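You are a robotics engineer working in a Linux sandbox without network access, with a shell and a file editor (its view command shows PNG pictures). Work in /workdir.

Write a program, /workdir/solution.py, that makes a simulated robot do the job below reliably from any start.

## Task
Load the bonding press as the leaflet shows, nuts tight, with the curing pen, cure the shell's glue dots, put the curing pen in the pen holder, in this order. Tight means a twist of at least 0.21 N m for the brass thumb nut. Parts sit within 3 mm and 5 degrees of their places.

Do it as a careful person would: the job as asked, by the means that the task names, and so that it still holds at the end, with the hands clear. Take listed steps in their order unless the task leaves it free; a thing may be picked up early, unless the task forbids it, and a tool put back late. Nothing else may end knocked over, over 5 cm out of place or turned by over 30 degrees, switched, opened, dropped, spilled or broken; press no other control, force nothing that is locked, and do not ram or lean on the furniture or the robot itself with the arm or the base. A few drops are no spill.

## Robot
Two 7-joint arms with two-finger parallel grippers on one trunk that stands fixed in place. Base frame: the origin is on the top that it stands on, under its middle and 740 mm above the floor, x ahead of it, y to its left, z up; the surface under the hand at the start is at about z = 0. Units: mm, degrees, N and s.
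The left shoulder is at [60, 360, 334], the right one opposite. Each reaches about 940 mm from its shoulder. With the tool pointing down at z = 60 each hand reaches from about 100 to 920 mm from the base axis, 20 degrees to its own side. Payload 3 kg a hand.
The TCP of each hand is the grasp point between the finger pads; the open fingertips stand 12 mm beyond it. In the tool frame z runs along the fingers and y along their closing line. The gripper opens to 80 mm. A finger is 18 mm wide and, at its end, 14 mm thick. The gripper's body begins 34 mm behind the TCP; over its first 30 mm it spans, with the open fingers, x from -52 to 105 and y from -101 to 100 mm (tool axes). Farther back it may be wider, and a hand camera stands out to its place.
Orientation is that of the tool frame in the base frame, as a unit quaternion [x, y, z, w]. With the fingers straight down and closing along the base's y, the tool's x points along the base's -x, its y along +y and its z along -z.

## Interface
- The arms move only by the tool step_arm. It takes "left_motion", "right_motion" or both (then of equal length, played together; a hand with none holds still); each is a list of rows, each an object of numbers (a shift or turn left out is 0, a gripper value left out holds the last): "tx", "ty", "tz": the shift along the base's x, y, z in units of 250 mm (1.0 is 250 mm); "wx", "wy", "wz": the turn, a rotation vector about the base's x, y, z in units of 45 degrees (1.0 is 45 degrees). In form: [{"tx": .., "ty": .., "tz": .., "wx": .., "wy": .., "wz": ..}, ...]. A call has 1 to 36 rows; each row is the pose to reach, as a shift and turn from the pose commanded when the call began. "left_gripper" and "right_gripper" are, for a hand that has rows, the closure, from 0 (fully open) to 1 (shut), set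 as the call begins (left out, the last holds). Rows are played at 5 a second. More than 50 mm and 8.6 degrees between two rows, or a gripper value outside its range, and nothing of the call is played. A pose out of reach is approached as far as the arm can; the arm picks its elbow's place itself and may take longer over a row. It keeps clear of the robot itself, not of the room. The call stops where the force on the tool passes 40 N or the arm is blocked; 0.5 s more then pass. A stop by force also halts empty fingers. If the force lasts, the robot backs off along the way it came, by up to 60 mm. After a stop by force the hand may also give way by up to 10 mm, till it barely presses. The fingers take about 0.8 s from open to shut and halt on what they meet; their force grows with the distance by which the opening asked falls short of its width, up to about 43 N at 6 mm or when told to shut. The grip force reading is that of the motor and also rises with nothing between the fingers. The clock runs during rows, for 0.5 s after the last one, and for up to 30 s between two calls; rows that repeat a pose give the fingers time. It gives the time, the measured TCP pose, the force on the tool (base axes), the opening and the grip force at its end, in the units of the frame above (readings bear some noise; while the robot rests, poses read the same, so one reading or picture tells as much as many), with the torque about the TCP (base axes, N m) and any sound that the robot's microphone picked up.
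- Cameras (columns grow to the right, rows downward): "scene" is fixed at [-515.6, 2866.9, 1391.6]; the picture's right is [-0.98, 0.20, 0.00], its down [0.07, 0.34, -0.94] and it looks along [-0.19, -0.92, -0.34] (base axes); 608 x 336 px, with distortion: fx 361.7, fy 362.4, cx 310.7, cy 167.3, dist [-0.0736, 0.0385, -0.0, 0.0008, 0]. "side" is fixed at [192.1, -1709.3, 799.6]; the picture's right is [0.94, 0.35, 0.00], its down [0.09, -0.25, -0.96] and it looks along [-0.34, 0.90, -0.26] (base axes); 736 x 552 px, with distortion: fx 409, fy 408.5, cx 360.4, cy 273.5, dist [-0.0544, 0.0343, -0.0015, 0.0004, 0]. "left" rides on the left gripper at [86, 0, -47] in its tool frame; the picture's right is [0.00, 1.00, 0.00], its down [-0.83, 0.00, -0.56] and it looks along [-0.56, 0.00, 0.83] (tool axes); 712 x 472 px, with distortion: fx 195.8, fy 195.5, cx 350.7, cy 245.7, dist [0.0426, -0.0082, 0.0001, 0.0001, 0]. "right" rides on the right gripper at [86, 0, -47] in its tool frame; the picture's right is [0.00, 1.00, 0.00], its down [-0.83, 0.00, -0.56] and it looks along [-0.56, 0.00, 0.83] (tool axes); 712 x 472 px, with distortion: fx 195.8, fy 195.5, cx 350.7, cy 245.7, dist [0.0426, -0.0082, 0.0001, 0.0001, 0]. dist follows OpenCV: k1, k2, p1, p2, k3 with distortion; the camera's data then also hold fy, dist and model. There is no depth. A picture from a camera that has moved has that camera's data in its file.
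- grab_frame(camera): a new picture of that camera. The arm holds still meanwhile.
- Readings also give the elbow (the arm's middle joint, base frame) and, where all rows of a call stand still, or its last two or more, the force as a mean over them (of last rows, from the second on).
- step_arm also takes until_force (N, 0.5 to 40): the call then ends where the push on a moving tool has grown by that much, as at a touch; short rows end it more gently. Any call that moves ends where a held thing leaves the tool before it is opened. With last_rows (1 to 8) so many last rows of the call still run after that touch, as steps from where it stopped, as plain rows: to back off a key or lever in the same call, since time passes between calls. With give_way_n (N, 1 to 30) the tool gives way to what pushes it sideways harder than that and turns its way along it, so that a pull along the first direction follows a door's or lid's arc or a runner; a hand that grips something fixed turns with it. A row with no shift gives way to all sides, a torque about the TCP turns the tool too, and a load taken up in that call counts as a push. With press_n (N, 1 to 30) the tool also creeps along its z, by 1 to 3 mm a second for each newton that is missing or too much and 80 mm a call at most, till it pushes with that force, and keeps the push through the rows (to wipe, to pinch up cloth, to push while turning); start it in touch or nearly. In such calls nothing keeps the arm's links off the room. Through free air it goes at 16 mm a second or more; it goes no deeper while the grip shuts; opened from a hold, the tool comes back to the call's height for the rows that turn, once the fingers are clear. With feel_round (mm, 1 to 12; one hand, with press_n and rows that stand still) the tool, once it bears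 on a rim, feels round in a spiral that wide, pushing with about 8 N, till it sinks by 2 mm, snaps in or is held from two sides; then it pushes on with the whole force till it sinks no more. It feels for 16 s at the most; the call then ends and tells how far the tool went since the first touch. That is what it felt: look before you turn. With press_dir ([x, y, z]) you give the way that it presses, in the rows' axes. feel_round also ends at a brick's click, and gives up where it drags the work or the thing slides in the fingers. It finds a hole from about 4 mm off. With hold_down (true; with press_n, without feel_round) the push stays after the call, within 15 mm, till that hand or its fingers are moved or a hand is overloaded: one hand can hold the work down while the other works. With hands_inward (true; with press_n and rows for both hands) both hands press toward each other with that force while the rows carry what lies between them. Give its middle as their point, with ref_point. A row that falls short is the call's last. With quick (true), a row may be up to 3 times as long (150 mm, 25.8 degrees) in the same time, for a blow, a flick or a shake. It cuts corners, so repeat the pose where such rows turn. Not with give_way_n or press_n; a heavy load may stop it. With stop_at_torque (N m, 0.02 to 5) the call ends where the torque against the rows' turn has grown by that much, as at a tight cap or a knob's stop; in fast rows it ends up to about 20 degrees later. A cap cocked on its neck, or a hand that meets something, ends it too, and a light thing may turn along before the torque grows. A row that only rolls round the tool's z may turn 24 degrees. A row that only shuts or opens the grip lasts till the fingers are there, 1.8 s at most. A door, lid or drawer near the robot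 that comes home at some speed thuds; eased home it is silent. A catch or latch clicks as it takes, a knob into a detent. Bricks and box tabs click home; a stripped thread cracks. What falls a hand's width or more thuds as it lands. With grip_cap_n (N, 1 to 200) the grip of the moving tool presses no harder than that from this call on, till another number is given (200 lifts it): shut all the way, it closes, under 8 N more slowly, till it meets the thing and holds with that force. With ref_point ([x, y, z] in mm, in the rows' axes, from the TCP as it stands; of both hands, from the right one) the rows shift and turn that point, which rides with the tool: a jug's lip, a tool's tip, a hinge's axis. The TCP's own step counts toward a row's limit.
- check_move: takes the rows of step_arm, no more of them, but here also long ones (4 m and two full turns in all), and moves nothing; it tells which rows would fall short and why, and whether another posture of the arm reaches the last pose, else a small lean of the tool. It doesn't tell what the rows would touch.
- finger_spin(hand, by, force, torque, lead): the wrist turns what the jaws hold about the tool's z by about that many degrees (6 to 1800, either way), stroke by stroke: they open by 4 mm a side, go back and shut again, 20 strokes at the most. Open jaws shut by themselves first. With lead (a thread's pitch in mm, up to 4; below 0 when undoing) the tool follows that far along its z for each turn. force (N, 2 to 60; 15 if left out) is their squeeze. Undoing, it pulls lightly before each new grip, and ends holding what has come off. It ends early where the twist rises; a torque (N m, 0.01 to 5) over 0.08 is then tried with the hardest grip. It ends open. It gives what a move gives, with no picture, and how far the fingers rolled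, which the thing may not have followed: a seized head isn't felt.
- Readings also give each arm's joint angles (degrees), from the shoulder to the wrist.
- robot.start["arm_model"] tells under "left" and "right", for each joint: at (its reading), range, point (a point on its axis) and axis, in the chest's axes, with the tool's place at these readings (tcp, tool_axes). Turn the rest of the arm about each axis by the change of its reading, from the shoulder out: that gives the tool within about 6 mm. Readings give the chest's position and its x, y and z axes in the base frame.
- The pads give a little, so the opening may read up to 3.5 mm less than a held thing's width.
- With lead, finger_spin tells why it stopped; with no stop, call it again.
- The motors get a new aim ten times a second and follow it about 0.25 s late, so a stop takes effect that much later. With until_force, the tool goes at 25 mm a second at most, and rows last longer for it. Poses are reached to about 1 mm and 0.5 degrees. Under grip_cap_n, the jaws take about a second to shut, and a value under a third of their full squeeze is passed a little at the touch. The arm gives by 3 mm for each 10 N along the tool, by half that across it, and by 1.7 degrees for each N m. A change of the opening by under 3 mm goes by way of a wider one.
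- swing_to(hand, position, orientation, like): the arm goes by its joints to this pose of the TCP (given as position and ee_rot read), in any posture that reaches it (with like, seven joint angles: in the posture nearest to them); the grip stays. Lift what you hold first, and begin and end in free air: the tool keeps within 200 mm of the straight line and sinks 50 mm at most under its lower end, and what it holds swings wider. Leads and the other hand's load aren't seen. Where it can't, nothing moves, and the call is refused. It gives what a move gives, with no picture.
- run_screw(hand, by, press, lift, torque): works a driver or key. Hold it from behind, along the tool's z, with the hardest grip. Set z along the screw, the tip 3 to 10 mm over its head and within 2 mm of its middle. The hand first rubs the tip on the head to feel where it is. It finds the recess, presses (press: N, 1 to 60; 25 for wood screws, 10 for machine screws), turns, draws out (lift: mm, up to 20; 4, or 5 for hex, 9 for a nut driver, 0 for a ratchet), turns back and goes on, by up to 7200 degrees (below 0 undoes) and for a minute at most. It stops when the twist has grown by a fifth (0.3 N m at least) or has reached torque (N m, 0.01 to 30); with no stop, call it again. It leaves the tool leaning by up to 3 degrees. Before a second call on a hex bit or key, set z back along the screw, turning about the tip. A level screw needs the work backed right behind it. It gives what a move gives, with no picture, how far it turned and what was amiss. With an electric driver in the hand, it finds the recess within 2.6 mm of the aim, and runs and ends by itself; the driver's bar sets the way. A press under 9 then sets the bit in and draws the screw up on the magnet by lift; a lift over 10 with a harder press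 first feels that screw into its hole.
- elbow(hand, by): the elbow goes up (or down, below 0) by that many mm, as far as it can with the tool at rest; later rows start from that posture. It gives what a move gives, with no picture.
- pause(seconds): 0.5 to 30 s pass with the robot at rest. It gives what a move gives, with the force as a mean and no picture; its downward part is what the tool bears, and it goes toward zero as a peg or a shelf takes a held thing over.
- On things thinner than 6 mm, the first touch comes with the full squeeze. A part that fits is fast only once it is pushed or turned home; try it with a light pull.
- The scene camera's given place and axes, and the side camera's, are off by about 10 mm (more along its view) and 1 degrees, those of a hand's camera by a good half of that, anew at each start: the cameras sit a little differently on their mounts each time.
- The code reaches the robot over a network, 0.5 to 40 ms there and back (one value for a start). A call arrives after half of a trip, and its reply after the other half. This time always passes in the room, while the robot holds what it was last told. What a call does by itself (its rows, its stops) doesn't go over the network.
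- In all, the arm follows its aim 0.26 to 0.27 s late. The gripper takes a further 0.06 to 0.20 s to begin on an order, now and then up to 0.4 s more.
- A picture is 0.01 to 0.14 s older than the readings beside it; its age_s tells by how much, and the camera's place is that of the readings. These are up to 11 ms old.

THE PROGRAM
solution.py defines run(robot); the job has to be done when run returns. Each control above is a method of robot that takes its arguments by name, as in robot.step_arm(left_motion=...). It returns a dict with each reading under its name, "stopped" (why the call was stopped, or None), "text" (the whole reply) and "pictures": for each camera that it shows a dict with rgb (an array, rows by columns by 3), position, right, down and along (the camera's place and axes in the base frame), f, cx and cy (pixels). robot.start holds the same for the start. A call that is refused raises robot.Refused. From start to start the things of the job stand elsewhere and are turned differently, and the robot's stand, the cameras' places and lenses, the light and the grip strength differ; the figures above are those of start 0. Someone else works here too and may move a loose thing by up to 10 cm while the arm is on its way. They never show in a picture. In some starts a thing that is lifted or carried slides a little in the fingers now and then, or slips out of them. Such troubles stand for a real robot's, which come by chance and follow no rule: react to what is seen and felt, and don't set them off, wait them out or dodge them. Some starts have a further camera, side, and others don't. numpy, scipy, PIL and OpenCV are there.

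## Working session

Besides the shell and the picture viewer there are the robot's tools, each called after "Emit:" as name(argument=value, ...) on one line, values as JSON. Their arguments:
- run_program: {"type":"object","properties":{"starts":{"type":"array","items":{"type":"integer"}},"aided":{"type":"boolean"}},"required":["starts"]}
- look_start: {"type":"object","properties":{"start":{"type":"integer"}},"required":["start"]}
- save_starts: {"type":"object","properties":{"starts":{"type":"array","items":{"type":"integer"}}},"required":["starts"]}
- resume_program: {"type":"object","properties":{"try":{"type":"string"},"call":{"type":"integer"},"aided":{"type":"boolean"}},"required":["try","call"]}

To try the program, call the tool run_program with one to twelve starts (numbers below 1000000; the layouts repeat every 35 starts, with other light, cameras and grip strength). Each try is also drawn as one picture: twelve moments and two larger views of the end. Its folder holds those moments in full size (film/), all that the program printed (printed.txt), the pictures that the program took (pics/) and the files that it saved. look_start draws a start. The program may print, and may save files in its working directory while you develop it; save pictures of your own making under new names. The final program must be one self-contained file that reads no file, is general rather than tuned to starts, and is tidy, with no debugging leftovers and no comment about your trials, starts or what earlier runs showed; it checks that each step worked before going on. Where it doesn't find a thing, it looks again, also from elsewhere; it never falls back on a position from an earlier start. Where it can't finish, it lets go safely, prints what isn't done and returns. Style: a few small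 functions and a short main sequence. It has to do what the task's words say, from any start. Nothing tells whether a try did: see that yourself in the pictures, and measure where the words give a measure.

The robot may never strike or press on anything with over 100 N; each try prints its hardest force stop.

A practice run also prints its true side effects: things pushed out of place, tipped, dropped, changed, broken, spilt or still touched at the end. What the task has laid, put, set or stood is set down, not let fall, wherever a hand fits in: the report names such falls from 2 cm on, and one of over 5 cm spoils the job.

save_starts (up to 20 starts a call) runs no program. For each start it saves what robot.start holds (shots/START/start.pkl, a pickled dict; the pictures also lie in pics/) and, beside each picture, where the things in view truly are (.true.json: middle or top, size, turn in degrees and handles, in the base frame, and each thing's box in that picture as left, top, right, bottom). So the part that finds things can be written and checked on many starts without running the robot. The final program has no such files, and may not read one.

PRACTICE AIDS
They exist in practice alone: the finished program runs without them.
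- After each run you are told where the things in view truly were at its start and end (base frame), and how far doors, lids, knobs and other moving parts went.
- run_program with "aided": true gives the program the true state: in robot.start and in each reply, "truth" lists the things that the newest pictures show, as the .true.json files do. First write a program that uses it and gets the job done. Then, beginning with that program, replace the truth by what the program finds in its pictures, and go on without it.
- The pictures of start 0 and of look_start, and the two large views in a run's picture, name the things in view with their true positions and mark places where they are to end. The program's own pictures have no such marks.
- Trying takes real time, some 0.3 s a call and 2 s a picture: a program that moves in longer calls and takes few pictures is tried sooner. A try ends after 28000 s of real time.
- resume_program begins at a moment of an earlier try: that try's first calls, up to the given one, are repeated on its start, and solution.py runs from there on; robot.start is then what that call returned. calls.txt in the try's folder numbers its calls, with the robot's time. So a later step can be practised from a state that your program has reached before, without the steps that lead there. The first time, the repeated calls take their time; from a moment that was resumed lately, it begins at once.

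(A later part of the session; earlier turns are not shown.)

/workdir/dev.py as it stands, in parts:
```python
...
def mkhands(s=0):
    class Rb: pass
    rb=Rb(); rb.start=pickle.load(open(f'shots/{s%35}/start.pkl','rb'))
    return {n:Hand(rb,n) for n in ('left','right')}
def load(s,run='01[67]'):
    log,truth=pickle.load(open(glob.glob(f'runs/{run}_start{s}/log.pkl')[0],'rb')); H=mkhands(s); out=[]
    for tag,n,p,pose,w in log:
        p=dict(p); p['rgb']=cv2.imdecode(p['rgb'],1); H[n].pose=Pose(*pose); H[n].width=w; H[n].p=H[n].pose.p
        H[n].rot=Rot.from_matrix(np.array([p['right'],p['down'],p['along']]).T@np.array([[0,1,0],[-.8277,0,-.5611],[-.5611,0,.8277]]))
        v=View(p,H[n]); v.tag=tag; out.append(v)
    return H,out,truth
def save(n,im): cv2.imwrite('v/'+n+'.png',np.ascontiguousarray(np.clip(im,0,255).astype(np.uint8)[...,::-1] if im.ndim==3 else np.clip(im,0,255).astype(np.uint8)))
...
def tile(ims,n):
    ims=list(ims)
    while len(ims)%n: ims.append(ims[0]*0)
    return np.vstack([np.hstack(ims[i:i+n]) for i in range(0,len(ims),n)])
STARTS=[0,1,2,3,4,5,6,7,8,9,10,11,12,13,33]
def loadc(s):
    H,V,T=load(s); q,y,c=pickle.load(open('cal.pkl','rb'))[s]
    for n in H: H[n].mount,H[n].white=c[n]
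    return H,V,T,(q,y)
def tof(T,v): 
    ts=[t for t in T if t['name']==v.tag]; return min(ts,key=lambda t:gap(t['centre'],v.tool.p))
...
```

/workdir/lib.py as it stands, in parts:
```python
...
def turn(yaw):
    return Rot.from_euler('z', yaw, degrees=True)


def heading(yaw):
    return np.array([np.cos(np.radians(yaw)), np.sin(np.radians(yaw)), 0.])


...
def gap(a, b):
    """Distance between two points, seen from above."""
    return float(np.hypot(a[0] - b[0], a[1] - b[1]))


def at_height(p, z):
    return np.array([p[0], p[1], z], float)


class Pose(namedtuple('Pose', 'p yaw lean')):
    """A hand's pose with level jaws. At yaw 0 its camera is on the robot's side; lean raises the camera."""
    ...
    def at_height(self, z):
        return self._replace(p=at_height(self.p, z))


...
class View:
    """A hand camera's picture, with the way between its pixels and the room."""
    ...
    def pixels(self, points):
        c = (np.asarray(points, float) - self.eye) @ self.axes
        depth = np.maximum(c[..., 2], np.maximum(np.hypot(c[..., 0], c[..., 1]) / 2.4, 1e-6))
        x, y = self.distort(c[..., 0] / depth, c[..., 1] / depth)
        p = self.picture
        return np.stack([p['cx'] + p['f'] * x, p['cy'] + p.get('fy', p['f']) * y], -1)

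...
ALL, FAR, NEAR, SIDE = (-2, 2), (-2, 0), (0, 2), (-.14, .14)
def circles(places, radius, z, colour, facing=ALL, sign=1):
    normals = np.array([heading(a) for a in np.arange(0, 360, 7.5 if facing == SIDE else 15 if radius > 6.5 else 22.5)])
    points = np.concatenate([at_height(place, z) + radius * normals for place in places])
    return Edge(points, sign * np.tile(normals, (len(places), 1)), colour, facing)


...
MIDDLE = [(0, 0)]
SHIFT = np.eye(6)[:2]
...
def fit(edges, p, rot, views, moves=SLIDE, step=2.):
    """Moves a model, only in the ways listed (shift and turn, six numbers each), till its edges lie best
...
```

```bash
cd /workdir && cat src/p5_work.py src/p6_job.py h_log.py mk.py dev.py
```

```text
# ---------------------------------------------------------------- handling things

class Worker:
    """Both hands, and what they know of the bench."""

    def __init__(self, robot):
        self.robot = robot
        self.hands = [Hand(robot, 'left'), Hand(robot, 'right')]
        self.bench = None

    # Getting about

    def allows(self, hand, poses):
        """Asks the robot whether the arm can follow the poses without meeting itself."""
        self.clear_way(hand)
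        poses = poses if len(poses) <= 36 else [poses[int(k)] for k in np.linspace(0, len(poses) - 1, 36)]
        try:
            return 'every row is in reach' in self.robot.check_move(**{hand.name + '_motion': hand.rows(poses)})['text']
        except self.robot.Refused:
            return False

    def clear_way(self, hand):
        for other in self.hands:
            if other is not hand and not other.parked:
                self.park(other)

    def park(self, hand):
        rest = hand.unpolar(60 * hand.side, 420, 380, 45 * hand.side, 0)
        hand.follow(self.way(hand, rest) or [hand.pose.at_height(380)] + hand.arc(hand.pose.at_height(380), rest))
        hand.parked = True

    def way(self, hand, pose, opening=None):
        if self.bench is None:
            return hand.arc(hand.pose, pose)
        return route(hand, hand.pose, pose, Room(self.bench), max(opening or 0, hand.width), hand.load)

    def fly(self, hand, pose, opening=None):
        self.clear_way(hand)
        path = self.way(hand, pose, opening)
        hand.parked = False
        if not path or not hand.follow(path, rest=1, opening=opening) or hand.error(pose) > 15:
            raise Trouble(f'the {hand.name} hand could not get to {pose.p.round()}')

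    # Looking

    def view_of(self, hand, p, height, swing=0, slant=.2):
        """A picture of a place from that far above it, the hand swung round by about so much; None if out of reach."""
        room = Room(self.bench)
        for extra, (lean, slope) in product((0, 25, -25, 55, -55), ((10, slant), (25, min(slant, .3)), (0, .6), (0, 1.), (45, 0))):
            pose = Pose(p, bearing(p - hand.base) + swing + extra, lean)
            pose = pose.shifted(height * (UP - slope * heading(pose.yaw)) - pose.rot.apply(CAMERA))
            if hand.slack(pose) > 0 and room(pose, 80) >= 8:
                path = route(hand, hand.pose, pose, room, 80)
                if path and self.allows(hand, path):
                    self.fly(hand, pose, 80)
                    return hand.look()
        return None

    def views_of(self, p, height, swings, slant=.2):
        """Pictures of a place from several sides, by the hand that is at work if it can."""
        views = []
        for hand in sorted(self.hands, key=lambda hand: gap(p, hand.base) + 300 * hand.parked):
            views += [view for swing in swings[len(views):] if (view := self.view_of(hand, p, height, swing, slant))]
        return views

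    def survey(self, stations):
        """Pictures of the whole bench from above."""
        views = []
        for hand in self.hands:
            for azimuth, radius, lean in stations:
                self.fly(hand, hand.unpolar(azimuth * hand.side, radius, HIGH, 45 * hand.side, lean), 80)
                views.append(hand.look())
            if hand.white is None:
                hand.white = bench_colour([view for view in views if view.hand is hand])
        return views

    def get_bearings(self):
        """Finds the press, calibrates both cameras on it, and finds everything else."""
        for hand in self.hands:
            hand.follow([hand.pose.at_height(max(hand.p[2], HIGH))])
        views = self.survey(STATIONS)
        p, yaw = find_press(views)
        self.bench = Bench(Thing(PRESS, p, turn(yaw)), self.hands)
        self.bench.low += 130  # nothing else is known yet, so keep above the height of the pen
        close = []
        for hand in self.hands[::-1]:
            close += [view for height, swing in ((300, 0), (230, -70), (160, 0), (230, 70))
                      if (view := self.view_of(hand, p + UP * DECK, height, swing))]
        p, yaw = calibrate(close + [view for view in views if view.sees(p + UP * DECK) and gap(view.eye, p) < 300], p, yaw)
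        self.bench = Bench(Thing(PRESS, p, turn(yaw)), self.hands)
        self.bench.take_stock(views)

    def find_near(self, kind, p, reach=130):
        """Looks for a thing round where it was."""
        views = self.views_of(at_height(p, 0), 250, (0, 60, -60))
        found = self.bench.search(kind, views, Chart(p, (reach, reach), 2)) if views else []
        for thing in found:
            close = self.views_of(thing.p, 160, (40, -40), .3) if kind in (PIN, GLASS) else []
            self.bench.things.append(replace(measure(kind, thing.p, thing.yaw, close + views), checked=True))

    def loose(self, kind):
        """The things of a kind that lie on the bench; looks over the bench again if none is known."""
        for stations in (OTHER_STATIONS, STATIONS, None):
            if things := [thing for thing in self.bench.things if thing.kind is kind and not thing.placed]:
                return things
            if stations:
                self.bench.things += self.bench.search(kind, self.survey(stations), self.bench.top)[:1]
        raise GiveUp(f'no {kind.name} is to be found')

    def recheck(self, thing, views):
        """Measures a thing afresh. If it is gone from its place, looks for it and reports the trouble."""
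        kind = thing.kind
        p, rot, score = fit(kind.edges, thing.p, thing.rot, views, SLIDE if kind.period else SHIFT)
        if score > kind.sure and gap(p, thing.p) < 3.5:
            thing.p, thing.rot = p, rot
        elif not (thing.checked and score > kind.sure / 3):
            self.bench.things.remove(thing)
            self.find_near(kind, thing.p)
            raise Trouble(f'the {kind.name} is not where it was')
        thing.checked = False

    # Taking and setting down

    def hover(self, room, pose, opening):
        """A pose short of a grip, from which the camera sees the thing."""
        near = pose.shifted(30 * UP)
        back = near.shifted(-70 * pose.rot.apply(UP))
        return back if room.along(back, near, opening) >= min(4, room(pose, opening)) else near.shifted(70 * UP)

    def choose(self, thing, goals, holds):
        """The best grip that the robot says it can make, or None."""
        room, refusals = Room(self.bench, [thing]), Counter()
        for grip in grips(self.hands, thing, goals, holds, room):
            hand, hold, take, put, _ = grip
            taking, putting = (hand, round(take.yaw), take.lean), (hand, round(put.yaw), put.lean, grip.goal)
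            if refusals[taking] or refusals[putting] > 1 or refusals[hand] > 60:
                continue
            hover, near, over = self.hover(room, take, hold.wide), take.shifted(30 * UP), put.shifted(thing.kind.drop * UP)
            there = route(hand, hand.pose, hover, room, hold.wide)
            load = take.rot.inv().apply(thing.point(thing_points(thing.kind)) - take.p)
            onward = route(hand, near, over, room, hold.width, load)
            if not there or not self.allows(hand, there + [near, take]):
                refusals.update([taking, hand])
            elif not onward or not self.allows(hand, there + [near, take, near] + onward + [put]):
                refusals.update([putting, hand])
            else:
                return grip
        return None

    def take(self, thing, grip):
        """Looks once more, grips the thing and lifts it. Gives its pose in the tool frame."""
        hand, hold = grip.hand, grip.hold
        self.fly(hand, self.hover(Room(self.bench, [thing]), grip.take, hold.wide), hold.wide)
        yaw = thing.yaw
        self.recheck(thing, [hand.look()])
        pose = Pose(thing.point([0, 0, hold.height]), grip.take.yaw + wrap(thing.yaw - yaw, 180) * bool(hold.turns), grip.take.lean)
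        hand.follow([pose.shifted(30 * UP), pose.shifted(22 * UP)], speed=25)
        hand.settle(pose.shifted(22 * UP))
        if not hand.follow([pose.shifted(1.5 * UP)], speed=5, until_force=6) or not hand.settle(pose):
            hand.follow([hand.pose.shifted(50 * UP)], speed=20)
            raise Trouble(f'the fingers met something beside the {thing.kind.name}')
        hand.set_opening(0)
        if not -3.5 < hand.width - hold.width < 1.5:
            self.let_go(hand, hold.wide)
            raise Trouble(f'the fingers did not close on the {thing.kind.name}')
        if hold.turns:  # the jaws have turned it into line with them
            thing.rot = turn(thing.yaw - wrap(thing.yaw - hand.pose.yaw, 90))
        p = hand.rot.inv().apply(thing.p - hand.p) * [1, 0, 1]
        held = Thing(thing.kind, p, hand.rot.inv() * thing.rot)
        self.bench.things.remove(thing)
        hand.load = held.point(thing_points(thing.kind))
        out = -12 * pose.rot.apply(UP) if thing.kind is PIN else 12 * UP
        hand.follow([pose.shifted(out), pose.shifted(out + 18 * UP)], speed=8)
        return held

    def let_go(self, hand, opening):
        hand.set_opening(opening)
        hand.load = None
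        hand.follow([hand.pose.shifted(12 * UP)], speed=6)
        hand.follow([hand.pose.shifted(45 * UP)], speed=25)

    def check_hold(self, hand, held, hold):
        """How the thing sits in the fingers now. Raises if it has left them."""
        if hand.width < hold.width - 4.5:
            hand.load = None
            self.find_near(held.kind, hand.p)
            raise Trouble(f'the {held.kind.name} slipped out of the fingers')
        view = hand.look()
        return held

    def carry(self, grip, held):
        """Takes a held thing to its goal and lowers it there; tells whether it got all the way down."""
        hand, kind = grip.hand, held.kind
        over = grip.put.shifted(kind.drop * UP)
        for _ in range(2):
            self.fly(hand, over)
            held = hand.held = self.check_hold(hand, held, grip.hold)
            pose = pose_for(held, grip.goal, grip.put)
            if self.lower(hand, pose, kind, grip.goal.placed) < 1.8:
                return
            hand.follow([hand.pose.at_height(over.p[2])], speed=10)
        raise Trouble(f'the {kind.name} would not go into its place')

    def set_aside(self, grip, held):
        self.carry(grip, held)
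        self.let_go(grip.hand, grip.hold.narrow)
        self.bench.things.append(replace(grip.goal))

    def slide(self, thing):
        """Bears on a thing with the fingertips and slides it into the open."""
        room, refusals = Room(self.bench, [thing]), 0
        for shift in slides(self.bench, self.hands, thing)[:6]:
            for hand, opening, pose in touches(self.hands, thing, shift, room)[:40]:
                near, hover = pose.shifted(25 * UP), self.hover(room, pose, opening)
                there = route(hand, hand.pose, hover, room, opening)
                if there and self.allows(hand, there + [near, pose, pose.shifted(shift / 2), pose.shifted(shift)]):
                    self.fly(hand, hover, opening)
                    self.recheck(thing, [hand.look()])
                    hand.follow([near], speed=25)
                    hand.settle(near, 1.)
                    hand.follow([pose.shifted(-12 * UP)], speed=3, until_force=2)
                    steps = int(np.linalg.norm(shift) / 4) + 1
                    for count in np.diff([*range(0, steps, 33), steps]):
                        path = [hand.pose.shifted(shift * max(k, 0) / steps) for k in range(-2, count + 1)]
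                        hand.step(hand.rows(path), press_n=11, press_dir=[0, 0, -1])
                    hand.follow([hand.pose.shifted(40 * UP)], speed=12)
                    self.bench.things.remove(thing)
                    return self.find_near(thing.kind, thing.p + shift * .7)
        raise GiveUp(f'no hand can get at the {thing.kind.name}')

    def bring_out(self, thing):
        """Moves a thing that can't be taken straight to its place to where it can."""
        grip = lies_flat(thing) and self.choose(thing, free_spots(self.bench, thing), HOLDS[thing.kind] + SPARE_HOLDS.get(thing.kind, []))
        if grip:
            self.set_aside(grip, self.take(thing, grip))
        elif thing.kind in (PIN, PEN):
            raise GiveUp(f'no hand can get at a {thing.kind.name}')
        else:
            self.slide(thing)

    def fetch(self, kind, goal):
        """Brings a thing of a kind to its goal and keeps hold of it."""
        while True:
            thing = min(self.loose(kind), key=lambda thing: gap(thing.p, goal.p))
            if grip := lies_flat(thing) and self.choose(thing, [goal], HOLDS[kind]):
                self.carry(grip, self.take(thing, grip))
                return grip
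            self.bring_out(thing)

    def recover(self):
        for hand in self.hands:
            if hand.load is not None:
                raise GiveUp('holding')

    def lower(self, hand, pose, kind, fitting):
        """Lowers a held thing till it bears; where it lands on a rim, feels for the way in."""
        start = pose.shifted((kind.entry if fitting else 5) * UP)
        hand.follow([start], speed=12)
        hand.settle(start, .35)
        hand.follow([pose.shifted((0 if kind is DISPLAY and fitting else -2) * UP)], speed=2.5, until_force=4)
        if fitting and hand.p[2] > pose.p[2] + 1.5:
            hand.step([{}] * 5, press_n=10, feel_round=4, press_dir=[0, 0, -1])
        return hand.p[2] - pose.p[2]


def pose_for(held, goal, planned):
    """The hand's pose, near a planned one, at which a held thing stands upright as the goal."""
    up = held.rot.apply(UP)
    pose = planned._replace(lean=np.degrees(np.arctan2(up[0], -up[2])))
    if held.kind.period:
        pose = pose._replace(yaw=pose.yaw + wrap(goal.yaw - bearing((pose.rot * held.rot).apply([1, 0, 0])), 180))
    return pose._replace(p=goal.p - pose.rot.apply(held.p))


def lies_flat(thing):
    return thing.tilt < 4
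# ---------------------------------------------------------------- the job

SHELL_FLOOR, SHELL_RIM, GLASS_TOP = DECK + 3, DECK + 13, DECK + 17
STUD_START = 106.  # the foot of a nut that rests on a stud's tip
NUT_SEAT = GLASS_TOP + PLATE_TOP
PITCH = 1.25
TWIST = .3  # N m


def seat(worker, kind, spot, z):
    press = worker.bench.press
    return Thing(kind, press.point([*spot, z]), press.rot, placed=True)


def retry(step, *arguments):
    for _ in range(8):
        try:
            return step(*arguments)
        except Trouble as trouble:
            print('trying again:', trouble)
            arguments[0].recover()
    raise GiveUp(f'it kept going wrong')


def load_part(worker, goal, short=0.):
    grip = worker.fetch(goal.kind, replace(goal, p=goal.p + short * UP))
    worker.let_go(grip.hand, grip.hold.narrow)
    worker.bench.things.append(goal)
    view = grip.hand.look()


def spin(hand, by, torque=None):
    limit = {'torque': torque} if torque else {}
    hand.read(hand.robot.finger_spin(hand=hand.name, by=by, lead=PITCH, **limit))


def start_nut(worker, goal):
    grip = worker.fetch(NUT, goal)
    hand = grip.hand
    z = hand.p[2] - hand.held.p[2]
    spin(hand, 900)
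    spin(hand, 800)
    goal.p[2] = hand.p[2] - grip.hold.height
    worker.let_go(hand, grip.hold.narrow)
    worker.bench.things.append(goal)
    return grip


def tighten(worker, grip):
    hand, nut = grip.hand, grip.goal
    pose = grip.put.at_height(nut.p[2] + grip.hold.height)
    worker.fly(hand, pose.shifted(40 * UP), grip.hold.narrow)
    hand.settle(pose.shifted(20 * UP))
    hand.follow([pose], speed=5, until_force=6)
    hand.settle(pose)
    for _ in range(3):
        spin(hand, 720, TWIST)
        if hand.stopped:
            break
    nut.p[2] = hand.p[2] - grip.hold.height
    worker.let_go(hand, grip.hold.narrow)


def cure(worker):
    pen, = worker.loose(PEN)
    home = replace(pen, placed=True)
    spots = [seat(worker, PEN, dot, NUT_SEAT + 10) for dot in DOTS]
    grip = worker.choose(pen, spots[:1], HOLDS[PEN])
    hand = grip.hand
    held = worker.take(pen, grip)
    hand.follow([hand.pose.shifted(40 * UP)], speed=10)
    for spot in spots:
        pose = pose_for(held, spot, grip.put)
        worker.fly(hand, pose.shifted(45 * UP))
        held = worker.check_hold(hand, held, grip.hold)
        hand.follow([pose], speed=8, until_force=5)
        hand.settle(pose)
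        hand.look()
        hand.read(worker.robot.pause(seconds=4.5))
        hand.follow([pose.shifted(45 * UP)], speed=15)
    home.p = pen.p
    worker.carry(grip._replace(put=grip.take, goal=home), held)
    worker.let_go(hand, grip.hold.narrow)
    worker.bench.things.append(home)
    hand.look()
    worker.views_of(worker.bench.press.p + UP * NUT_SEAT, 130, (0,), 0)


def run(robot):
    worker = Worker(robot)
    try:
        worker.get_bearings()
        for hole in HOLES:
            retry(load_part, worker, seat(worker, PIN, hole, DECK - 10))
        retry(load_part, worker, seat(worker, SHELL, MIDDLE[0], DECK))
        retry(load_part, worker, seat(worker, DISPLAY, MIDDLE[0], SHELL_FLOOR), 7.)
        retry(load_part, worker, seat(worker, GLASS, MIDDLE[0], SHELL_RIM))
        retry(load_part, worker, seat(worker, PLATE, MIDDLE[0], GLASS_TOP))
        nuts = [retry(start_nut, worker, seat(worker, NUT, stud, STUD_START)) for stud in STUDS]
        for grip in nuts[::-1] + nuts[1:]:
            tighten(worker, grip)
        cure(worker)
    except (GiveUp, Trouble) as reason:
        print('not done:', reason)
    for hand in worker.hands:
        if not hand.parked:
            worker.park(hand)
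# ---- development log
import time, pickle, traceback
np.set_printoptions(precision=1, suppress=True, linewidth=200)
LOG = open('log.txt', 'w'); DEPTH = [0]; TRUTH = []; PICS = []; T0 = time.time(); CLOCK = [0]
TN = {'locating pin': 'locating pin', 'shell': 'grey cover shell', 'display': 'green display', 'glass': 'cover glass',
      'pressure plate': 'black pressure plate', 'thumb nut': 'brass thumb nut', 'curing pen': 'curing pen'}
def say(*a): print(f'{CLOCK[0]:5.0f} ' + ' ' * DEPTH[0] + ' '.join(map(str, a)), file=LOG, flush=True)
def brief(x):
    if isinstance(x, Pose): return f'({x.p[0]:.1f},{x.p[1]:.1f},{x.p[2]:.1f} y{wrap(x.yaw):.0f} l{x.lean:.0f})'
    if isinstance(x, Thing): return f'<{x.kind.name.split()[-1]} {x.p} y{x.yaw:.1f} t{x.tilt:.1f} s{x.score:.2f} m{x.mark:.2f}>'
    if isinstance(x, Grip): return f'[{x.hand.name[0]} w{x.hold.wide} {brief(x.take)}->{brief(x.put)}]'
    if isinstance(x, (Hand, Kind)): return x.name
    if isinstance(x, (Worker, Bench, Room, Chart, Hold)): return ''
    if isinstance(x, View): return f'#{x.number}'
    if isinstance(x, (float, np.floating)): return f'{x:.2f}'
    if isinstance(x, Rot): return ''
    if isinstance(x, (list, tuple)): return '[' + ' '.join(brief(y) for y in x[:6]) + ']'
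    return str(x)
def truth_of(kind, p):
    ts = [t for t in TRUTH if t['name'] == TN.get(kind.name)]
    if not ts: return ''
    t = min(ts, key=lambda t: np.linalg.norm(np.array(t['centre']) - p))
    return f"TRUE{t['centre']} y{t['yaw']} t{t['tilt']} z{t['foot_top_z']}"
def traced(owner, name, after=None):
    f = getattr(owner, name) if owner else globals()[name]
    def g(*a, **k):
        say(name, *filter(None, map(brief, a))); DEPTH[0] += 1
        try: r = f(*a, **k)
        except (Trouble, GiveUp) as e: say('!!', name, e); raise
        finally: DEPTH[0] -= 1
        note = after(r, *a) if after else ''
        if r is not None or note: say(' ->', brief(r) if r is not None else '', note)
        return r
    setattr(owner, name, g) if owner else globals().__setitem__(name, g)
_look = Hand.look
def look(h):
    r = h.robot.grab_frame(camera=h.name); v = View(r['pictures'][h.name], h); v.number = len(PICS); TRUTH[:] = r.get('truth', [])
    p = dict(v.picture); p['rgb'] = cv2.imencode('.png', p['rgb'])[1]
    PICS.append((h.name, p, tuple(h.pose), h.rot.as_quat(), h.width, list(TRUTH), None if h.load is None else (h.held.kind.name, h.held.p, h.held.rot.as_quat()) if getattr(h, 'held', None) else None))
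    return v
Hand.look = look
_read = Hand.read
def read(h, reply):
    _read(h, reply); CLOCK[0] = reply['clock']
    far = [l[:200] for l in reply['text'].split('\n') if 'out of reach' in l]
    if h.stopped or far: say('STOP', h.name[0], brief(h.pose), 'F', reply[h.name + '_wrist_force'], (h.stopped or '')[:90], *far, reply[h.name + '_joint angles'] if far else '')
Hand.read = read
_take = Worker.take
def take(w, thing, grip):
    r = grip.hand.held = _take(w, thing, grip); return r
Worker.take = take
traced(Worker, 'recheck', lambda r, w, t, v: brief(t) + truth_of(t.kind, t.p))
traced(Worker, 'take', lambda r, w, t, g: f'width {g.hand.width}')
traced(Worker, 'check_hold', lambda r, w, h, held, hold: f'#{len(PICS)-1} w{h.width} centre {h.p + h.rot.apply(r.point([0,0,max(s[4] for s in r.kind.solids)/2]))} ' + truth_of(held.kind, h.p))
traced(Worker, 'lower', lambda r, w, h, *a: brief(h.pose) + f" F{h.reply[h.name + '_wrist_force']}")
traced(Worker, 'get_bearings', lambda r, w: '\n'.join(map(brief, w.bench.fixed[:1] + w.bench.fixed[4:] + w.bench.things)) + str([h.mount for h in w.hands]) + str(calibrate.info))
for n in ('choose', 'slide', 'find_near', 'survey', 'park'): traced(Worker, n)
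traced(Bench, 'search')
traced(None, 'load_part', lambda r, w, g, *a: f'#{len(PICS)-1} ' + truth_of(g.kind, g.p))
traced(None, 'spin', lambda r, h, *a: brief(h.pose) + f" rolled {h.reply.get('fingers rolled')} w{h.width}")
for n in ('start_nut', 'tighten', 'cure'): traced(None, n)
_W = Worker.__init__
def W(w, robot): _W(w, robot); globals()['WORKER'] = w
Worker.__init__ = W
_run = run
def run(robot):
    try: _run(robot)
    except Exception: say(traceback.format_exc()); print(traceback.format_exc()[-600:])
    say('END', round(time.time() - T0))
    pickle.dump((PICS, {h.name: (h.mount, h.white) for h in WORKER.hands}), open('pics.pkl', 'wb'))
import sys,glob
# mk.py [harness]  -> lib.py (all parts) and solution.py (parts + harness)
text='\n\n'.join(open(f).read() for f in sorted(glob.glob('src/p*.py')))
open('lib.py','w').write(text)
for h in sys.argv[1:]: text+='\n\n'+open(h).read()
open('solution.py','w').write(text)
import pickle,glob,time,sys,os
from lib import *
np.set_printoptions(precision=2,suppress=True,linewidth=160)
def mkhands(s=0):
    class Rb: pass
    rb=Rb(); rb.start=pickle.load(open(f'shots/{s%35}/start.pkl','rb'))
    return {n:Hand(rb,n) for n in ('left','right')}
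def load(s,run='01[67]'):
    log,truth=pickle.load(open(glob.glob(f'runs/{run}_start{s}/log.pkl')[0],'rb')); H=mkhands(s); out=[]
    for tag,n,p,pose,w in log:
        p=dict(p); p['rgb']=cv2.imdecode(p['rgb'],1); H[n].pose=Pose(*pose); H[n].width=w; H[n].p=H[n].pose.p
        H[n].rot=Rot.from_matrix(np.array([p['right'],p['down'],p['along']]).T@np.array([[0,1,0],[-.8277,0,-.5611],[-.5611,0,.8277]]))
        v=View(p,H[n]); v.tag=tag; out.append(v)
    return H,out,truth
def save(n,im): cv2.imwrite('v/'+n+'.png',np.ascontiguousarray(np.clip(im,0,255).astype(np.uint8)[...,::-1] if im.ndim==3 else np.clip(im,0,255).astype(np.uint8)))
def ortho(v,c,z,hx,hy,res,im=None):
    a,b=np.meshgrid(np.arange(-hx,hx+1e-6,res),np.arange(-hy,hy+1e-6,res),indexing='ij')
    uv=v.pixels(np.stack([c[0]+a,c[1]+b,z+0*a],-1)).astype(np.float32)
    return cv2.remap(v.rgb if im is None else im,uv[...,0],uv[...,1],cv2.INTER_CUBIC)
def tile(ims,n):
    ims=list(ims)
    while len(ims)%n: ims.append(ims[0]*0)
    return np.vstack([np.hstack(ims[i:i+n]) for i in range(0,len(ims),n)])
STARTS=[0,1,2,3,4,5,6,7,8,9,10,11,12,13,33]

def loadc(s):
    H,V,T=load(s); q,y,c=pickle.load(open('cal.pkl','rb'))[s]
    for n in H: H[n].mount,H[n].white=c[n]
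    return H,V,T,(q,y)
def tof(T,v): 
    ts=[t for t in T if t['name']==v.tag]; return min(ts,key=lambda t:gap(t['centre'],v.tool.p))
STARTS.remove(12)
```

```bash
cd /workdir && cat >> dev.py <<'E'

def runpics(run):
    d=glob.glob(f'runs/{run}*')[0] if not os.path.isdir(f'runs/{run}') else f'runs/{run}'
    P,cal=pickle.load(open(d+'/pics.pkl','rb')); s=int(d.split('start')[1]); H=mkhands(0); out=[]
    for n in H: H[n].mount,H[n].white=cal[n]
    for n,p,pose,q,w,T,held in P:
        p=dict(p); p['rgb']=cv2.imdecode(p['rgb'],1); h=H[n]; h.pose=Pose(*pose); h.p=h.pose.p; h.rot=Rot.from_quat(q); h.width=w
        v=View(p,h); v.T=T; v.held=held; v.trot=h.rot; v.number=len(out); out.append(v)
    return H,out
def zoom(v,p,half=40,k=4):
    u=v.pixels(np.array(p,float)).round().astype(int)
    im=cv2.copyMakeBorder(v.rgb,half,half,half,half,cv2.BORDER_CONSTANT); u=np.clip(u,0,[v.rgb.shape[1]-1,v.rgb.shape[0]-1])
    return cv2.resize(im[u[1]:u[1]+2*half,u[0]:u[0]+2*half],None,fx=k,fy=k,interpolation=cv2.INTER_CUBIC)
E
cut -c1-220 runs/019_start2/log.txt | sed -n 1,200p | grep -v "^ *[0-9]* *search" | head -120
python - <<E
from dev import *
H,V=runpics('019_start2')
save('a',tile([zoom(V[k],V[k].tool.p,50,3) for k in (24,25,27,28,29,32,39,40)],4))
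E
```

```text
    0 get_bearings
    2  survey [[45 330 20] [18 480 15] [0 330 20] [-14 480 15] [-45 520 15] [-40 330 20]]
    2   park right
   22   park left
   46   -> [#0 #1 #2 #3 #4 #5] 
   61  park right
   87   -> [<leaflet [524.8 -12.5   0. ] y-86.9 t0.0 s0.47 m0.39>] 
   87   -> [<card [ 535.5 -385.     0. ] y-90.0 t0.0 s0.75 m1.11>] 
   87   -> [<pen [ 389.9 -420.1    6. ] y0.0 t0.0 s0.77 m0.61>] 
   87   -> [<plate [ 457.5 -379.7    0. ] y94.4 t0.0 s0.40 m0.59>] 
   87   -> [<shell [419.4 109.4   0. ] y16.0 t0.0 s0.59 m0.64>] 
   87   -> [<display [371.5 306.4   0. ] y90.2 t0.0 s0.48 m0.70>] 
   87   -> [<nut [ 333.5 -330.2    0. ] y0.0 t0.0 s0.87 m0.81> <nut [ 474.3 -183.7    0. ] y0.0 t0.0 s0.79 m0.76>] 
   87   -> [<glass [443.  226.   13.2] y86.3 t2.2 s0.44 m0.54>] 
   87   -> [<pin [447.9 -94.9   0. ] y0.0 t0.0 s0.27 m0.69> <pin [457.4 -27.9   0. ] y0.0 t0.0 s0.25 m0.69> <pin [346. 423.   0.] y0.0 t0.0 s0.23 m0.69> <pin [129.8 210.9   0. ] y0.0 t0.0 s0.11 m0.27>] 
   87  ->  <press [274.9 -49.7   0. ] y90.0 t0.0 s0.00 m0.00>
<leaflet [524.8 -12.5   0. ] y-86.9 t0.0 s0.47 m0.39>
<card [ 535.5 -385.     0. ] y-90.0 t0.0 s0.75 m1.11>
<holder [ 389.9 -420.1    6. ] y0.0 t0.0 s0.00 m0.00>
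<pen [ 389.9 -420.1    6. ] y0.0 t0.0 s0.77 m0.61>
<plate [ 457.5 -379.7    0. ] y94.4 t0.0 s0.40 m0.59>
<shell [419.4 109.4   0. ] y16.0 t0.0 s0.59 m0.64>
<display [371.5 306.4   0. ] y90.2 t0.0 s0.48 m0.70>
<nut [ 333.5 -330.2    0. ] y0.0 t0.0 s0.87 m0.81>
<nut [ 474.3 -183.7    0. ] y0.0 t0.0 s0.79 m0.76>
<glass [443.  226.   13.2] y86.3 t2.2 s0.44 m0.54>
<pin [447.9 -94.9   0. ] y0.0 t0.0 s0.27 m0.69>
<pin [457.4 -27.9   0. ] y0.0 t0.0 s0.25 m0.69>
<pin [346. 423.   0.] y0.0 t0.0 s0.23 m0.69>
<pin [129.8 210.9   0. ] y0.0 t0.0 s0.11 m0.27>[array([ 3. , -0.8,  3.3, -0.1,  0.1,  0.1]), array([ 2.6, -2.8,  2.6, -0.3, -0.1,  0.6])](np.float64(0.07473424829842656), np.float64(0.0), 14, 14)
   87 load_part <pin [238.4 -13.8  54. ] y90.0 t0.0 s0.00 m0.00>
   87  choose <pin [457.4 -27.9   0. ] y0.0 t0.0 s0.25 m0.69> [<pin [238.4 -13.8  54. ] y90.0 t0.0 s0.00 m0.00>] [ ]
   87   -> [l w30 (457.4,-27.9,24.0 y-15 l10)->(238.4,-13.8,78.0 y-120 l10)] 
   87  take <pin [457.4 -27.9   0. ] y0.0 t0.0 s0.25 m0.69> [l w30 (457.4,-27.9,24.0 y-15 l10)->(238.4,-13.8,78.0 y-120 l10)]
  121   recheck <pin [457.4 -27.9   0. ] y0.0 t0.0 s0.25 m0.69> [#22]
  121    find_near locating pin [457.4 -27.9   0. ]
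  131      -> [<pin [457.2 -27.9   0. ] y0.0 t0.0 s0.18 m0.63>] 
  140    !! recheck the locating pin is not where it was
  140   !! take the locating pin is not where it was
  140  !! load_part the locating pin is not where it was
  140 load_part <pin [238.4 -13.8  54. ] y90.0 t0.0 s0.00 m0.00>
  140  choose <pin [457.2 -27.6   0. ] y0.0 t0.0 s0.14 m0.00> [<pin [238.4 -13.8  54. ] y90.0 t0.0 s0.00 m0.00>] [ ]
  140   -> [l w30 (457.2,-27.6,24.0 y-15 l10)->(238.4,-13.8,78.0 y-120 l10)] 
  140  take <pin [457.2 -27.6   0. ] y0.0 t0.0 s0.14 m0.00> [l w30 (457.2,-27.6,24.0 y-15 l10)->(238.4,-13.8,78.0 y-120 l10)]
  148   recheck <pin [457.2 -27.6   0. ] y0.0 t0.0 s0.14 m0.00> [#28]
  148    ->  <pin [457.2 -27.6   0. ] y0.0 t0.0 s0.14 m0.00>TRUE[458.0, -27.0, 16.0] y-25.0 t0 z[0.0, 31.0]
  161   -> <pin [-5.2 -0.  23.7] y164.9 t169.7 s0.00 m0.00> width 13.2
  165  check_hold left <pin [-5.2 -0.  23.7] y164.9 t169.7 s0.00 m0.00>
  165   -> <pin [-5.2 -0.  23.7] y164.9 t169.7 s0.00 m0.00> #29 w13.2 centre [237.9 -15.3 108.5] TRUE[238.0, -15.0, 109.0] y-130.0 t1 z[93.0, 124.0]
  165  lower left (238.8,-13.0,78.2 y-120 l10) locating pin True
  172   STOP l (238.7,-13.1,77.8 y-120 l10) F [0.1, -0.1, 0.5] stopped in row 7 (left hand): the force on the tool changed by as much as was asked; the c 
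  172   -> -0.40 (238.7,-13.1,77.8 y-120 l10) F[0.1, -0.1, 0.5]
  176  ->  #30 TRUE[238.0, -14.0, 70.0] y-131.0 t0 z[54.0, 85.0]
  176 load_part <pin [311.4 -13.7  54. ] y90.0 t0.0 s0.00 m0.00>
  176  choose <pin [447.9 -94.9   0. ] y0.0 t0.0 s0.27 m0.69> [<pin [311.4 -13.7  54. ] y90.0 t0.0 s0.00 m0.00>] [ ]
  176   -> [l w30 (447.9,-94.9,24.0 y-135 l10)->(311.4,-13.7,78.0 y-60 l10)] 
  176  take <pin [447.9 -94.9   0. ] y0.0 t0.0 s0.27 m0.69> [l w30 (447.9,-94.9,24.0 y-135 l10)->(311.4,-13.7,78.0 y-60 l10)]
  179   recheck <pin [447.9 -94.9   0. ] y0.0 t0.0 s0.27 m0.69> [#31]
  179    ->  <pin [447.7 -94.1   0. ] y0.0 t0.0 s0.27 m0.69>TRUE[448.0, -94.0, 16.0] y165.0 t0 z[0.0, 31.0]
  191   -> <pin [-3.7 -0.  23.7] y45.5 t170.0 s0.00 m0.00> width 13.3
  194  check_hold left <pin [-3.7 -0.  23.7] y45.5 t170.0 s0.00 m0.00>
  194   -> <pin [-3.7 -0.  23.7] y45.5 t170.0 s0.00 m0.00> #32 w13.3 centre [310.8 -14.9 110.1] TRUE[311.0, -15.0, 110.0] y-120.0 t0 z[94.0, 125.0]
  194  lower left (311.6,-14.1,78.0 y-60 l10) locating pin True
  201   STOP l (312.2,-14.2,78.0 y-60 l10) F [-1.2, -0.1, -0.3] stopped in row 7 (left hand): the force on the tool changed by as much as was asked; the c 
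  201   -> -0.00 (312.2,-14.2,78.0 y-60 l10) F[-1.2, -0.1, -0.3]
  205  ->  #33 TRUE[312.0, -14.0, 70.0] y-120.0 t0 z[54.0, 85.0]
  205 load_part <pin [311.4 -85.7  54. ] y90.0 t0.0 s0.00 m0.00>
  205  choose <pin [129.8 210.9   0. ] y0.0 t0.0 s0.11 m0.27> [<pin [311.4 -85.7  54. ] y90.0 t0.0 s0.00 m0.00>] [ ]
  205   park left
  213  choose <pin [129.8 210.9   0. ] y0.0 t0.0 s0.11 m0.27> [<pin [410.   -4.9   0. ] y0.0 t0.0 s0.00 m0.00> <pin [410.  -74.9   0. ] y0.0 t0.0 s0.00 m0.00> <pin [ 380.  -204.9    0. ] y0.0 t0.0 s0.00 m0.00> <pin [ 280
  213   -> [l w30 (129.8,210.9,24.0 y-75 l40)->(380.0,-204.9,24.0 y-120 l40)] 
  213  take <pin [129.8 210.9   0. ] y0.0 t0.0 s0.11 m0.27> [l w30 (129.8,210.9,24.0 y-75 l40)->(380.0,-204.9,24.0 y-120 l40)]
  231   recheck <pin [129.8 210.9   0. ] y0.0 t0.0 s0.11 m0.27> [#34]
  231    find_near locating pin [129.8 210.9   0. ]
  238      -> [] 
  238    !! recheck the locating pin is not where it was
  238   !! take the locating pin is not where it was
  238  !! load_part the locating pin is not where it was
  238 load_part <pin [311.4 -85.7  54. ] y90.0 t0.0 s0.00 m0.00>
  238  choose <pin [346. 423.   0.] y0.0 t0.0 s0.23 m0.69> [<pin [311.4 -85.7  54. ] y90.0 t0.0 s0.00 m0.00>] [ ]
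  238   -> [l w30 (346.0,423.0,24.0 y-30 l10)->(311.4,-85.7,78.0 y0 l10)] 
  238  take <pin [346. 423.   0.] y0.0 t0.0 s0.23 m0.69> [l w30 (346.0,423.0,24.0 y-30 l10)->(311.4,-85.7,78.0 y0 l10)]
  243   recheck <pin [346. 423.   0.] y0.0 t0.0 s0.23 m0.69> [#38]
  243    ->  <pin [345.8 422.6   0. ] y0.0 t0.0 s0.23 m0.69>TRUE[346.0, 423.0, 16.0] y-41.0 t0 z[0.0, 31.0]
  253   -> <pin [-4.2  0.  23.7] y149.5 t169.6 s0.00 m0.00> width 13.2
  258  check_hold left <pin [-4.2  0.  23.7] y149.5 t169.6 s0.00 m0.00>
  258   -> <pin [-4.2  0.  23.7] y149.5 t169.6 s0.00 m0.00> #39 w13.2 centre [310.4 -85.9 111.4] TRUE[311.0, -86.0, 109.0] y-11.0 t1 z[94.0, 125.0]
  258  lower left (311.6,-85.7,78.1 y0 l10) locating pin True
  265   STOP l (311.3,-85.6,80.0 y0 l10) F [0.0, -0.1, -0.6] stopped in row 6 (left hand): the force on the tool changed by as much as was asked; the c 
  271   STOP l (309.2,-86.5,80.3 y0 l10) F [-2.3, 0.7, 1.2] stopped in row 5 (left hand): it sank and bears again, or is held from two sides; the comm 
  271   -> 2.20 (309.2,-86.5,80.3 y0 l10) F[-2.3, 0.7, 1.2]
  274  check_hold left <pin [-4.2  0.  23.7] y149.5 t169.6 s0.00 m0.00>
  274   -> <pin [-4.2  0.  23.7] y149.5 t169.6 s0.00 m0.00> #40 w13.2 centre [311.9 -85.5 109.7] TRUE[313.0, -86.0, 108.0] y-11.0 t6 z[92.0, 124.0]
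  274  lower left (311.6,-85.7,78.1 y0 l10) locating pin True
  280   STOP l (311.5,-85.3,89.4 y-0 l10) F [0.3, -0.6, 1.4] stopped in row 3 (left hand): the force on the tool changed by as much as was asked; the c 
  284   STOP l (309.9,-85.5,80.0 y0 l11) F [0.0, 0.8, 1.1] stopped in row 5 (left hand): it sank and bears again, or is held from two sides; the comm 
  284   -> 1.90 (309.9,-85.5,80.0 y0 l11) F[0.0, 0.8, 1.1]
  285  !! load_part the locating pin would not go into its place
  285 park left
  293 END 314
```

View /workdir/v/a.png

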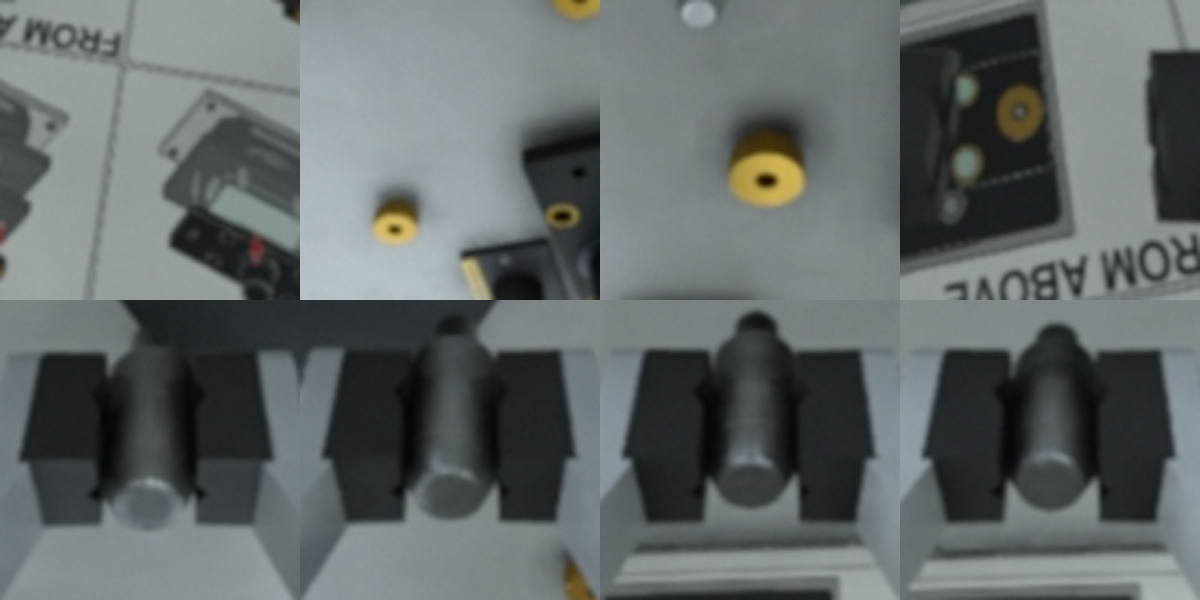

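```bash
cd /workdir && python - <<E
from dev import *
H,V=runpics('019_start2')
ims=[zoom(V[k],[458,-27,16],30,4) for k in (22,23,24,25,26,27,28)]+[zoom(V[31],[448,-94,16],30,4),zoom(V[38],[346,423,16],30,4)]
ims+=[zoom(V[k],[130,211,16],30,4) for k in (34,35,36,37)]+[zoom(V[30],[238,-14,70],30,4),zoom(V[33],[312,-14,70],30,4)]
save('a',tile(ims,5))
save('b',tile([V[k].rgb for k in (22,34,30,39)],2))
E
```

```text
(no output)
```

View /workdir/v/a.png

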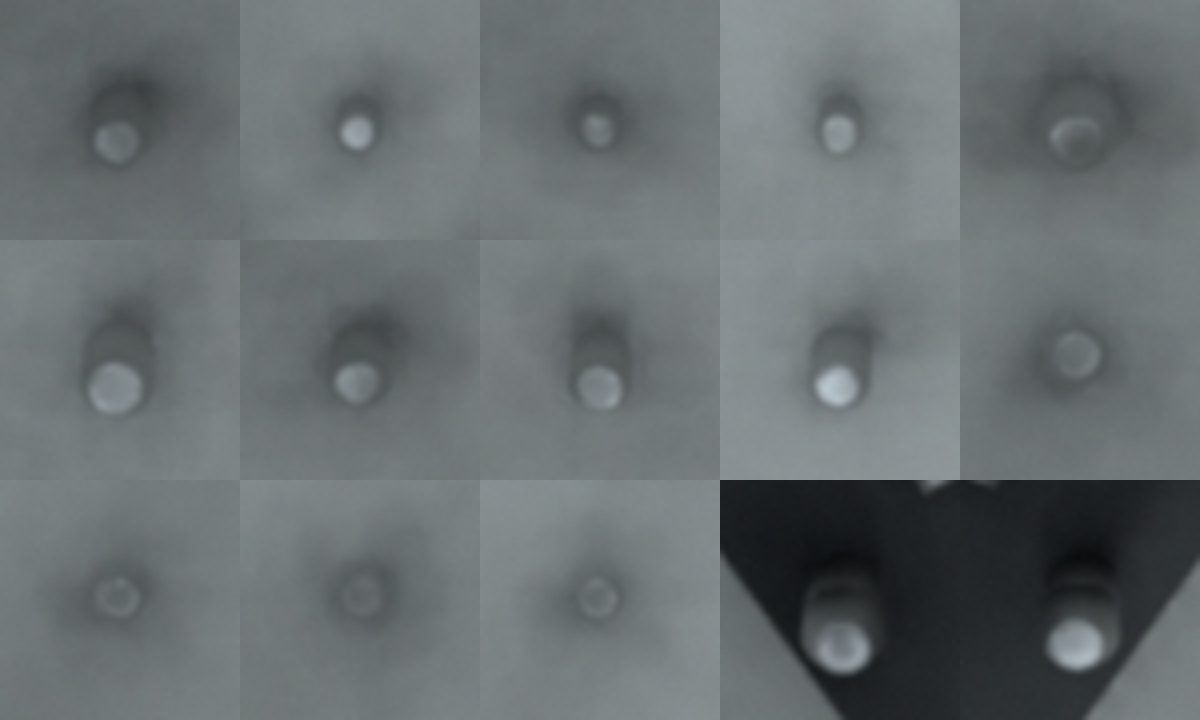

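View /workdir/v/b.png

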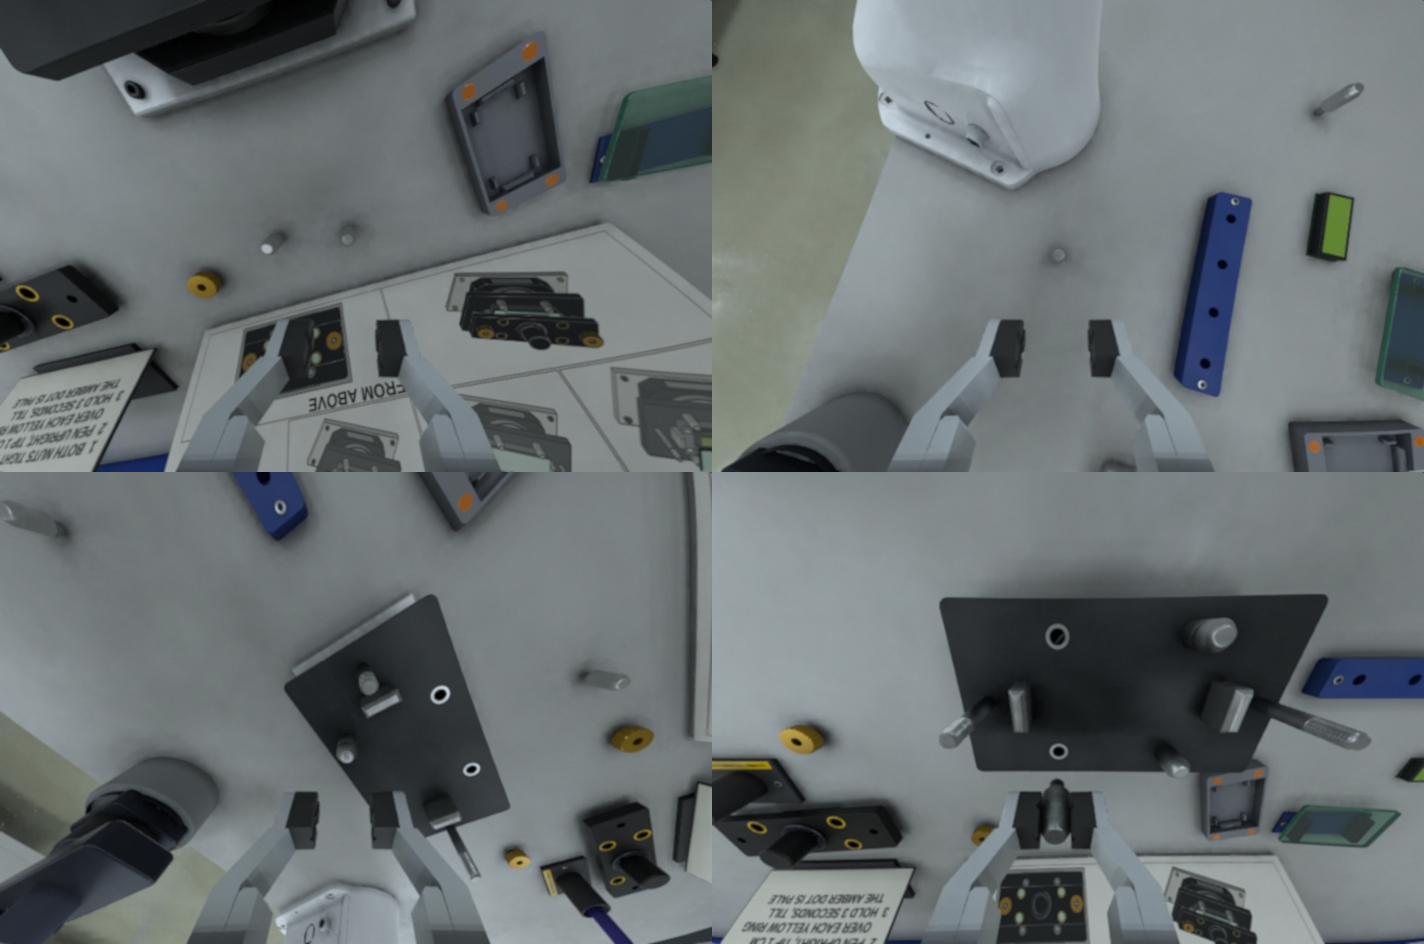

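```bash
cd /workdir && cat > t_pin.py <<'E'
from dev import *
import lib
rng=np.random.default_rng(0)
def setgain(V,g):
    for v in V:
        b=(v.rgb/v.hand.white.astype(np.float32)).mean(2)
        v.maps['shine']=(b-1)*g; v.maps['shade']=-(b-1)*g
def models(r=4.7,z=31):
    top=[circles(MIDDLE,r,z,'shine')]
    return {'top':top,'full':top+[circles(MIDDLE,7,25,'shade',FAR)]+[circles(MIDDLE,7,z,'shade',SIDE) for z in (13,20)]}
cases=[]
for s in STARTS:
    H,V,T,_=loadc(s)
    for v in V:
        if v.tag=='locating pin': cases.append((v,np.array(tof(T,v)['centre'],float)))
H,V=runpics('019_start2')
for k,c in [(22,[458,-27,16]),(28,[458,-27,16]),(26,[458,-27,16]),(27,[458,-27,16]),(31,[448,-94,16]),(38,[346,423,16]),(34,[130,211,16]),(35,[130,211,16]),(36,[130,211,16]),(37,[130,211,16])]: cases.append((V[k],np.array(c,float)))
print(len(cases))
for g in (2,8,16):
    setgain([c[0] for c in cases],g)
    for name,m in models().items():
        sc=[];er=[];em=[]
        for v,c in cases:
            p,_,s=fit(m,at_height(c+rng.normal(0,1,3),0),turn(0),[v],SHIFT); sc.append(s); er.append(gap(p,c))
            q=at_height(c+30*heading(rng.uniform(0,360)),0); em.append(fit(m,q,turn(0),[v],SHIFT)[2])
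        print(g,name,'score',np.percentile(sc,[0,3,10,50]),'err',np.percentile(er,[50,90,97,100]),'empty',np.percentile(em,[50,90,97,100]),np.array(sc[-10:]))
E
python t_pin.py
```

```text
65
2 top score [0.11 0.15 0.25 0.46] err [0.79 1.53 1.82 1.92] empty [0.02 0.07 0.18 0.31] [0.29 0.34 0.16 0.42 0.37 0.55 0.26 0.14 0.11 0.16]
2 full score [0.03 0.05 0.11 0.22] err [0.59 1.43 1.96 7.28] empty [0.01 0.07 0.12 0.29] [0.12 0.14 0.06 0.19 0.17 0.23 0.11 0.04 0.03 0.08]
8 top score [0.32 0.47 0.64 0.95] err [0.85 1.65 2.25 6.9 ] empty [0.09 0.16 0.26 0.61] [0.81 0.87 0.32 0.94 0.89 0.98 0.76 0.47 0.42 0.54]
8 full score [0.13 0.15 0.33 0.53] err [0.64 1.71 7.1  7.93] empty [0.04 0.2  0.22 0.33] [0.34 0.36 0.18 0.51 0.45 0.53 0.34 0.13 0.15 0.3 ]
16 top score [0.56 0.7  0.82 1.  ] err [0.85 1.74 3.29 6.85] empty [0.15 0.25 0.39 0.42] [0.97 0.99 0.56 1.   0.99 1.   0.95 0.74 0.71 0.82]
16 full score [0.2  0.25 0.44 0.65] err [0.77 3.76 7.19 7.61] empty [0.07 0.27 0.31 0.34] [0.37 0.49 0.32 0.66 0.58 0.64 0.43 0.2  0.26 0.48]
```

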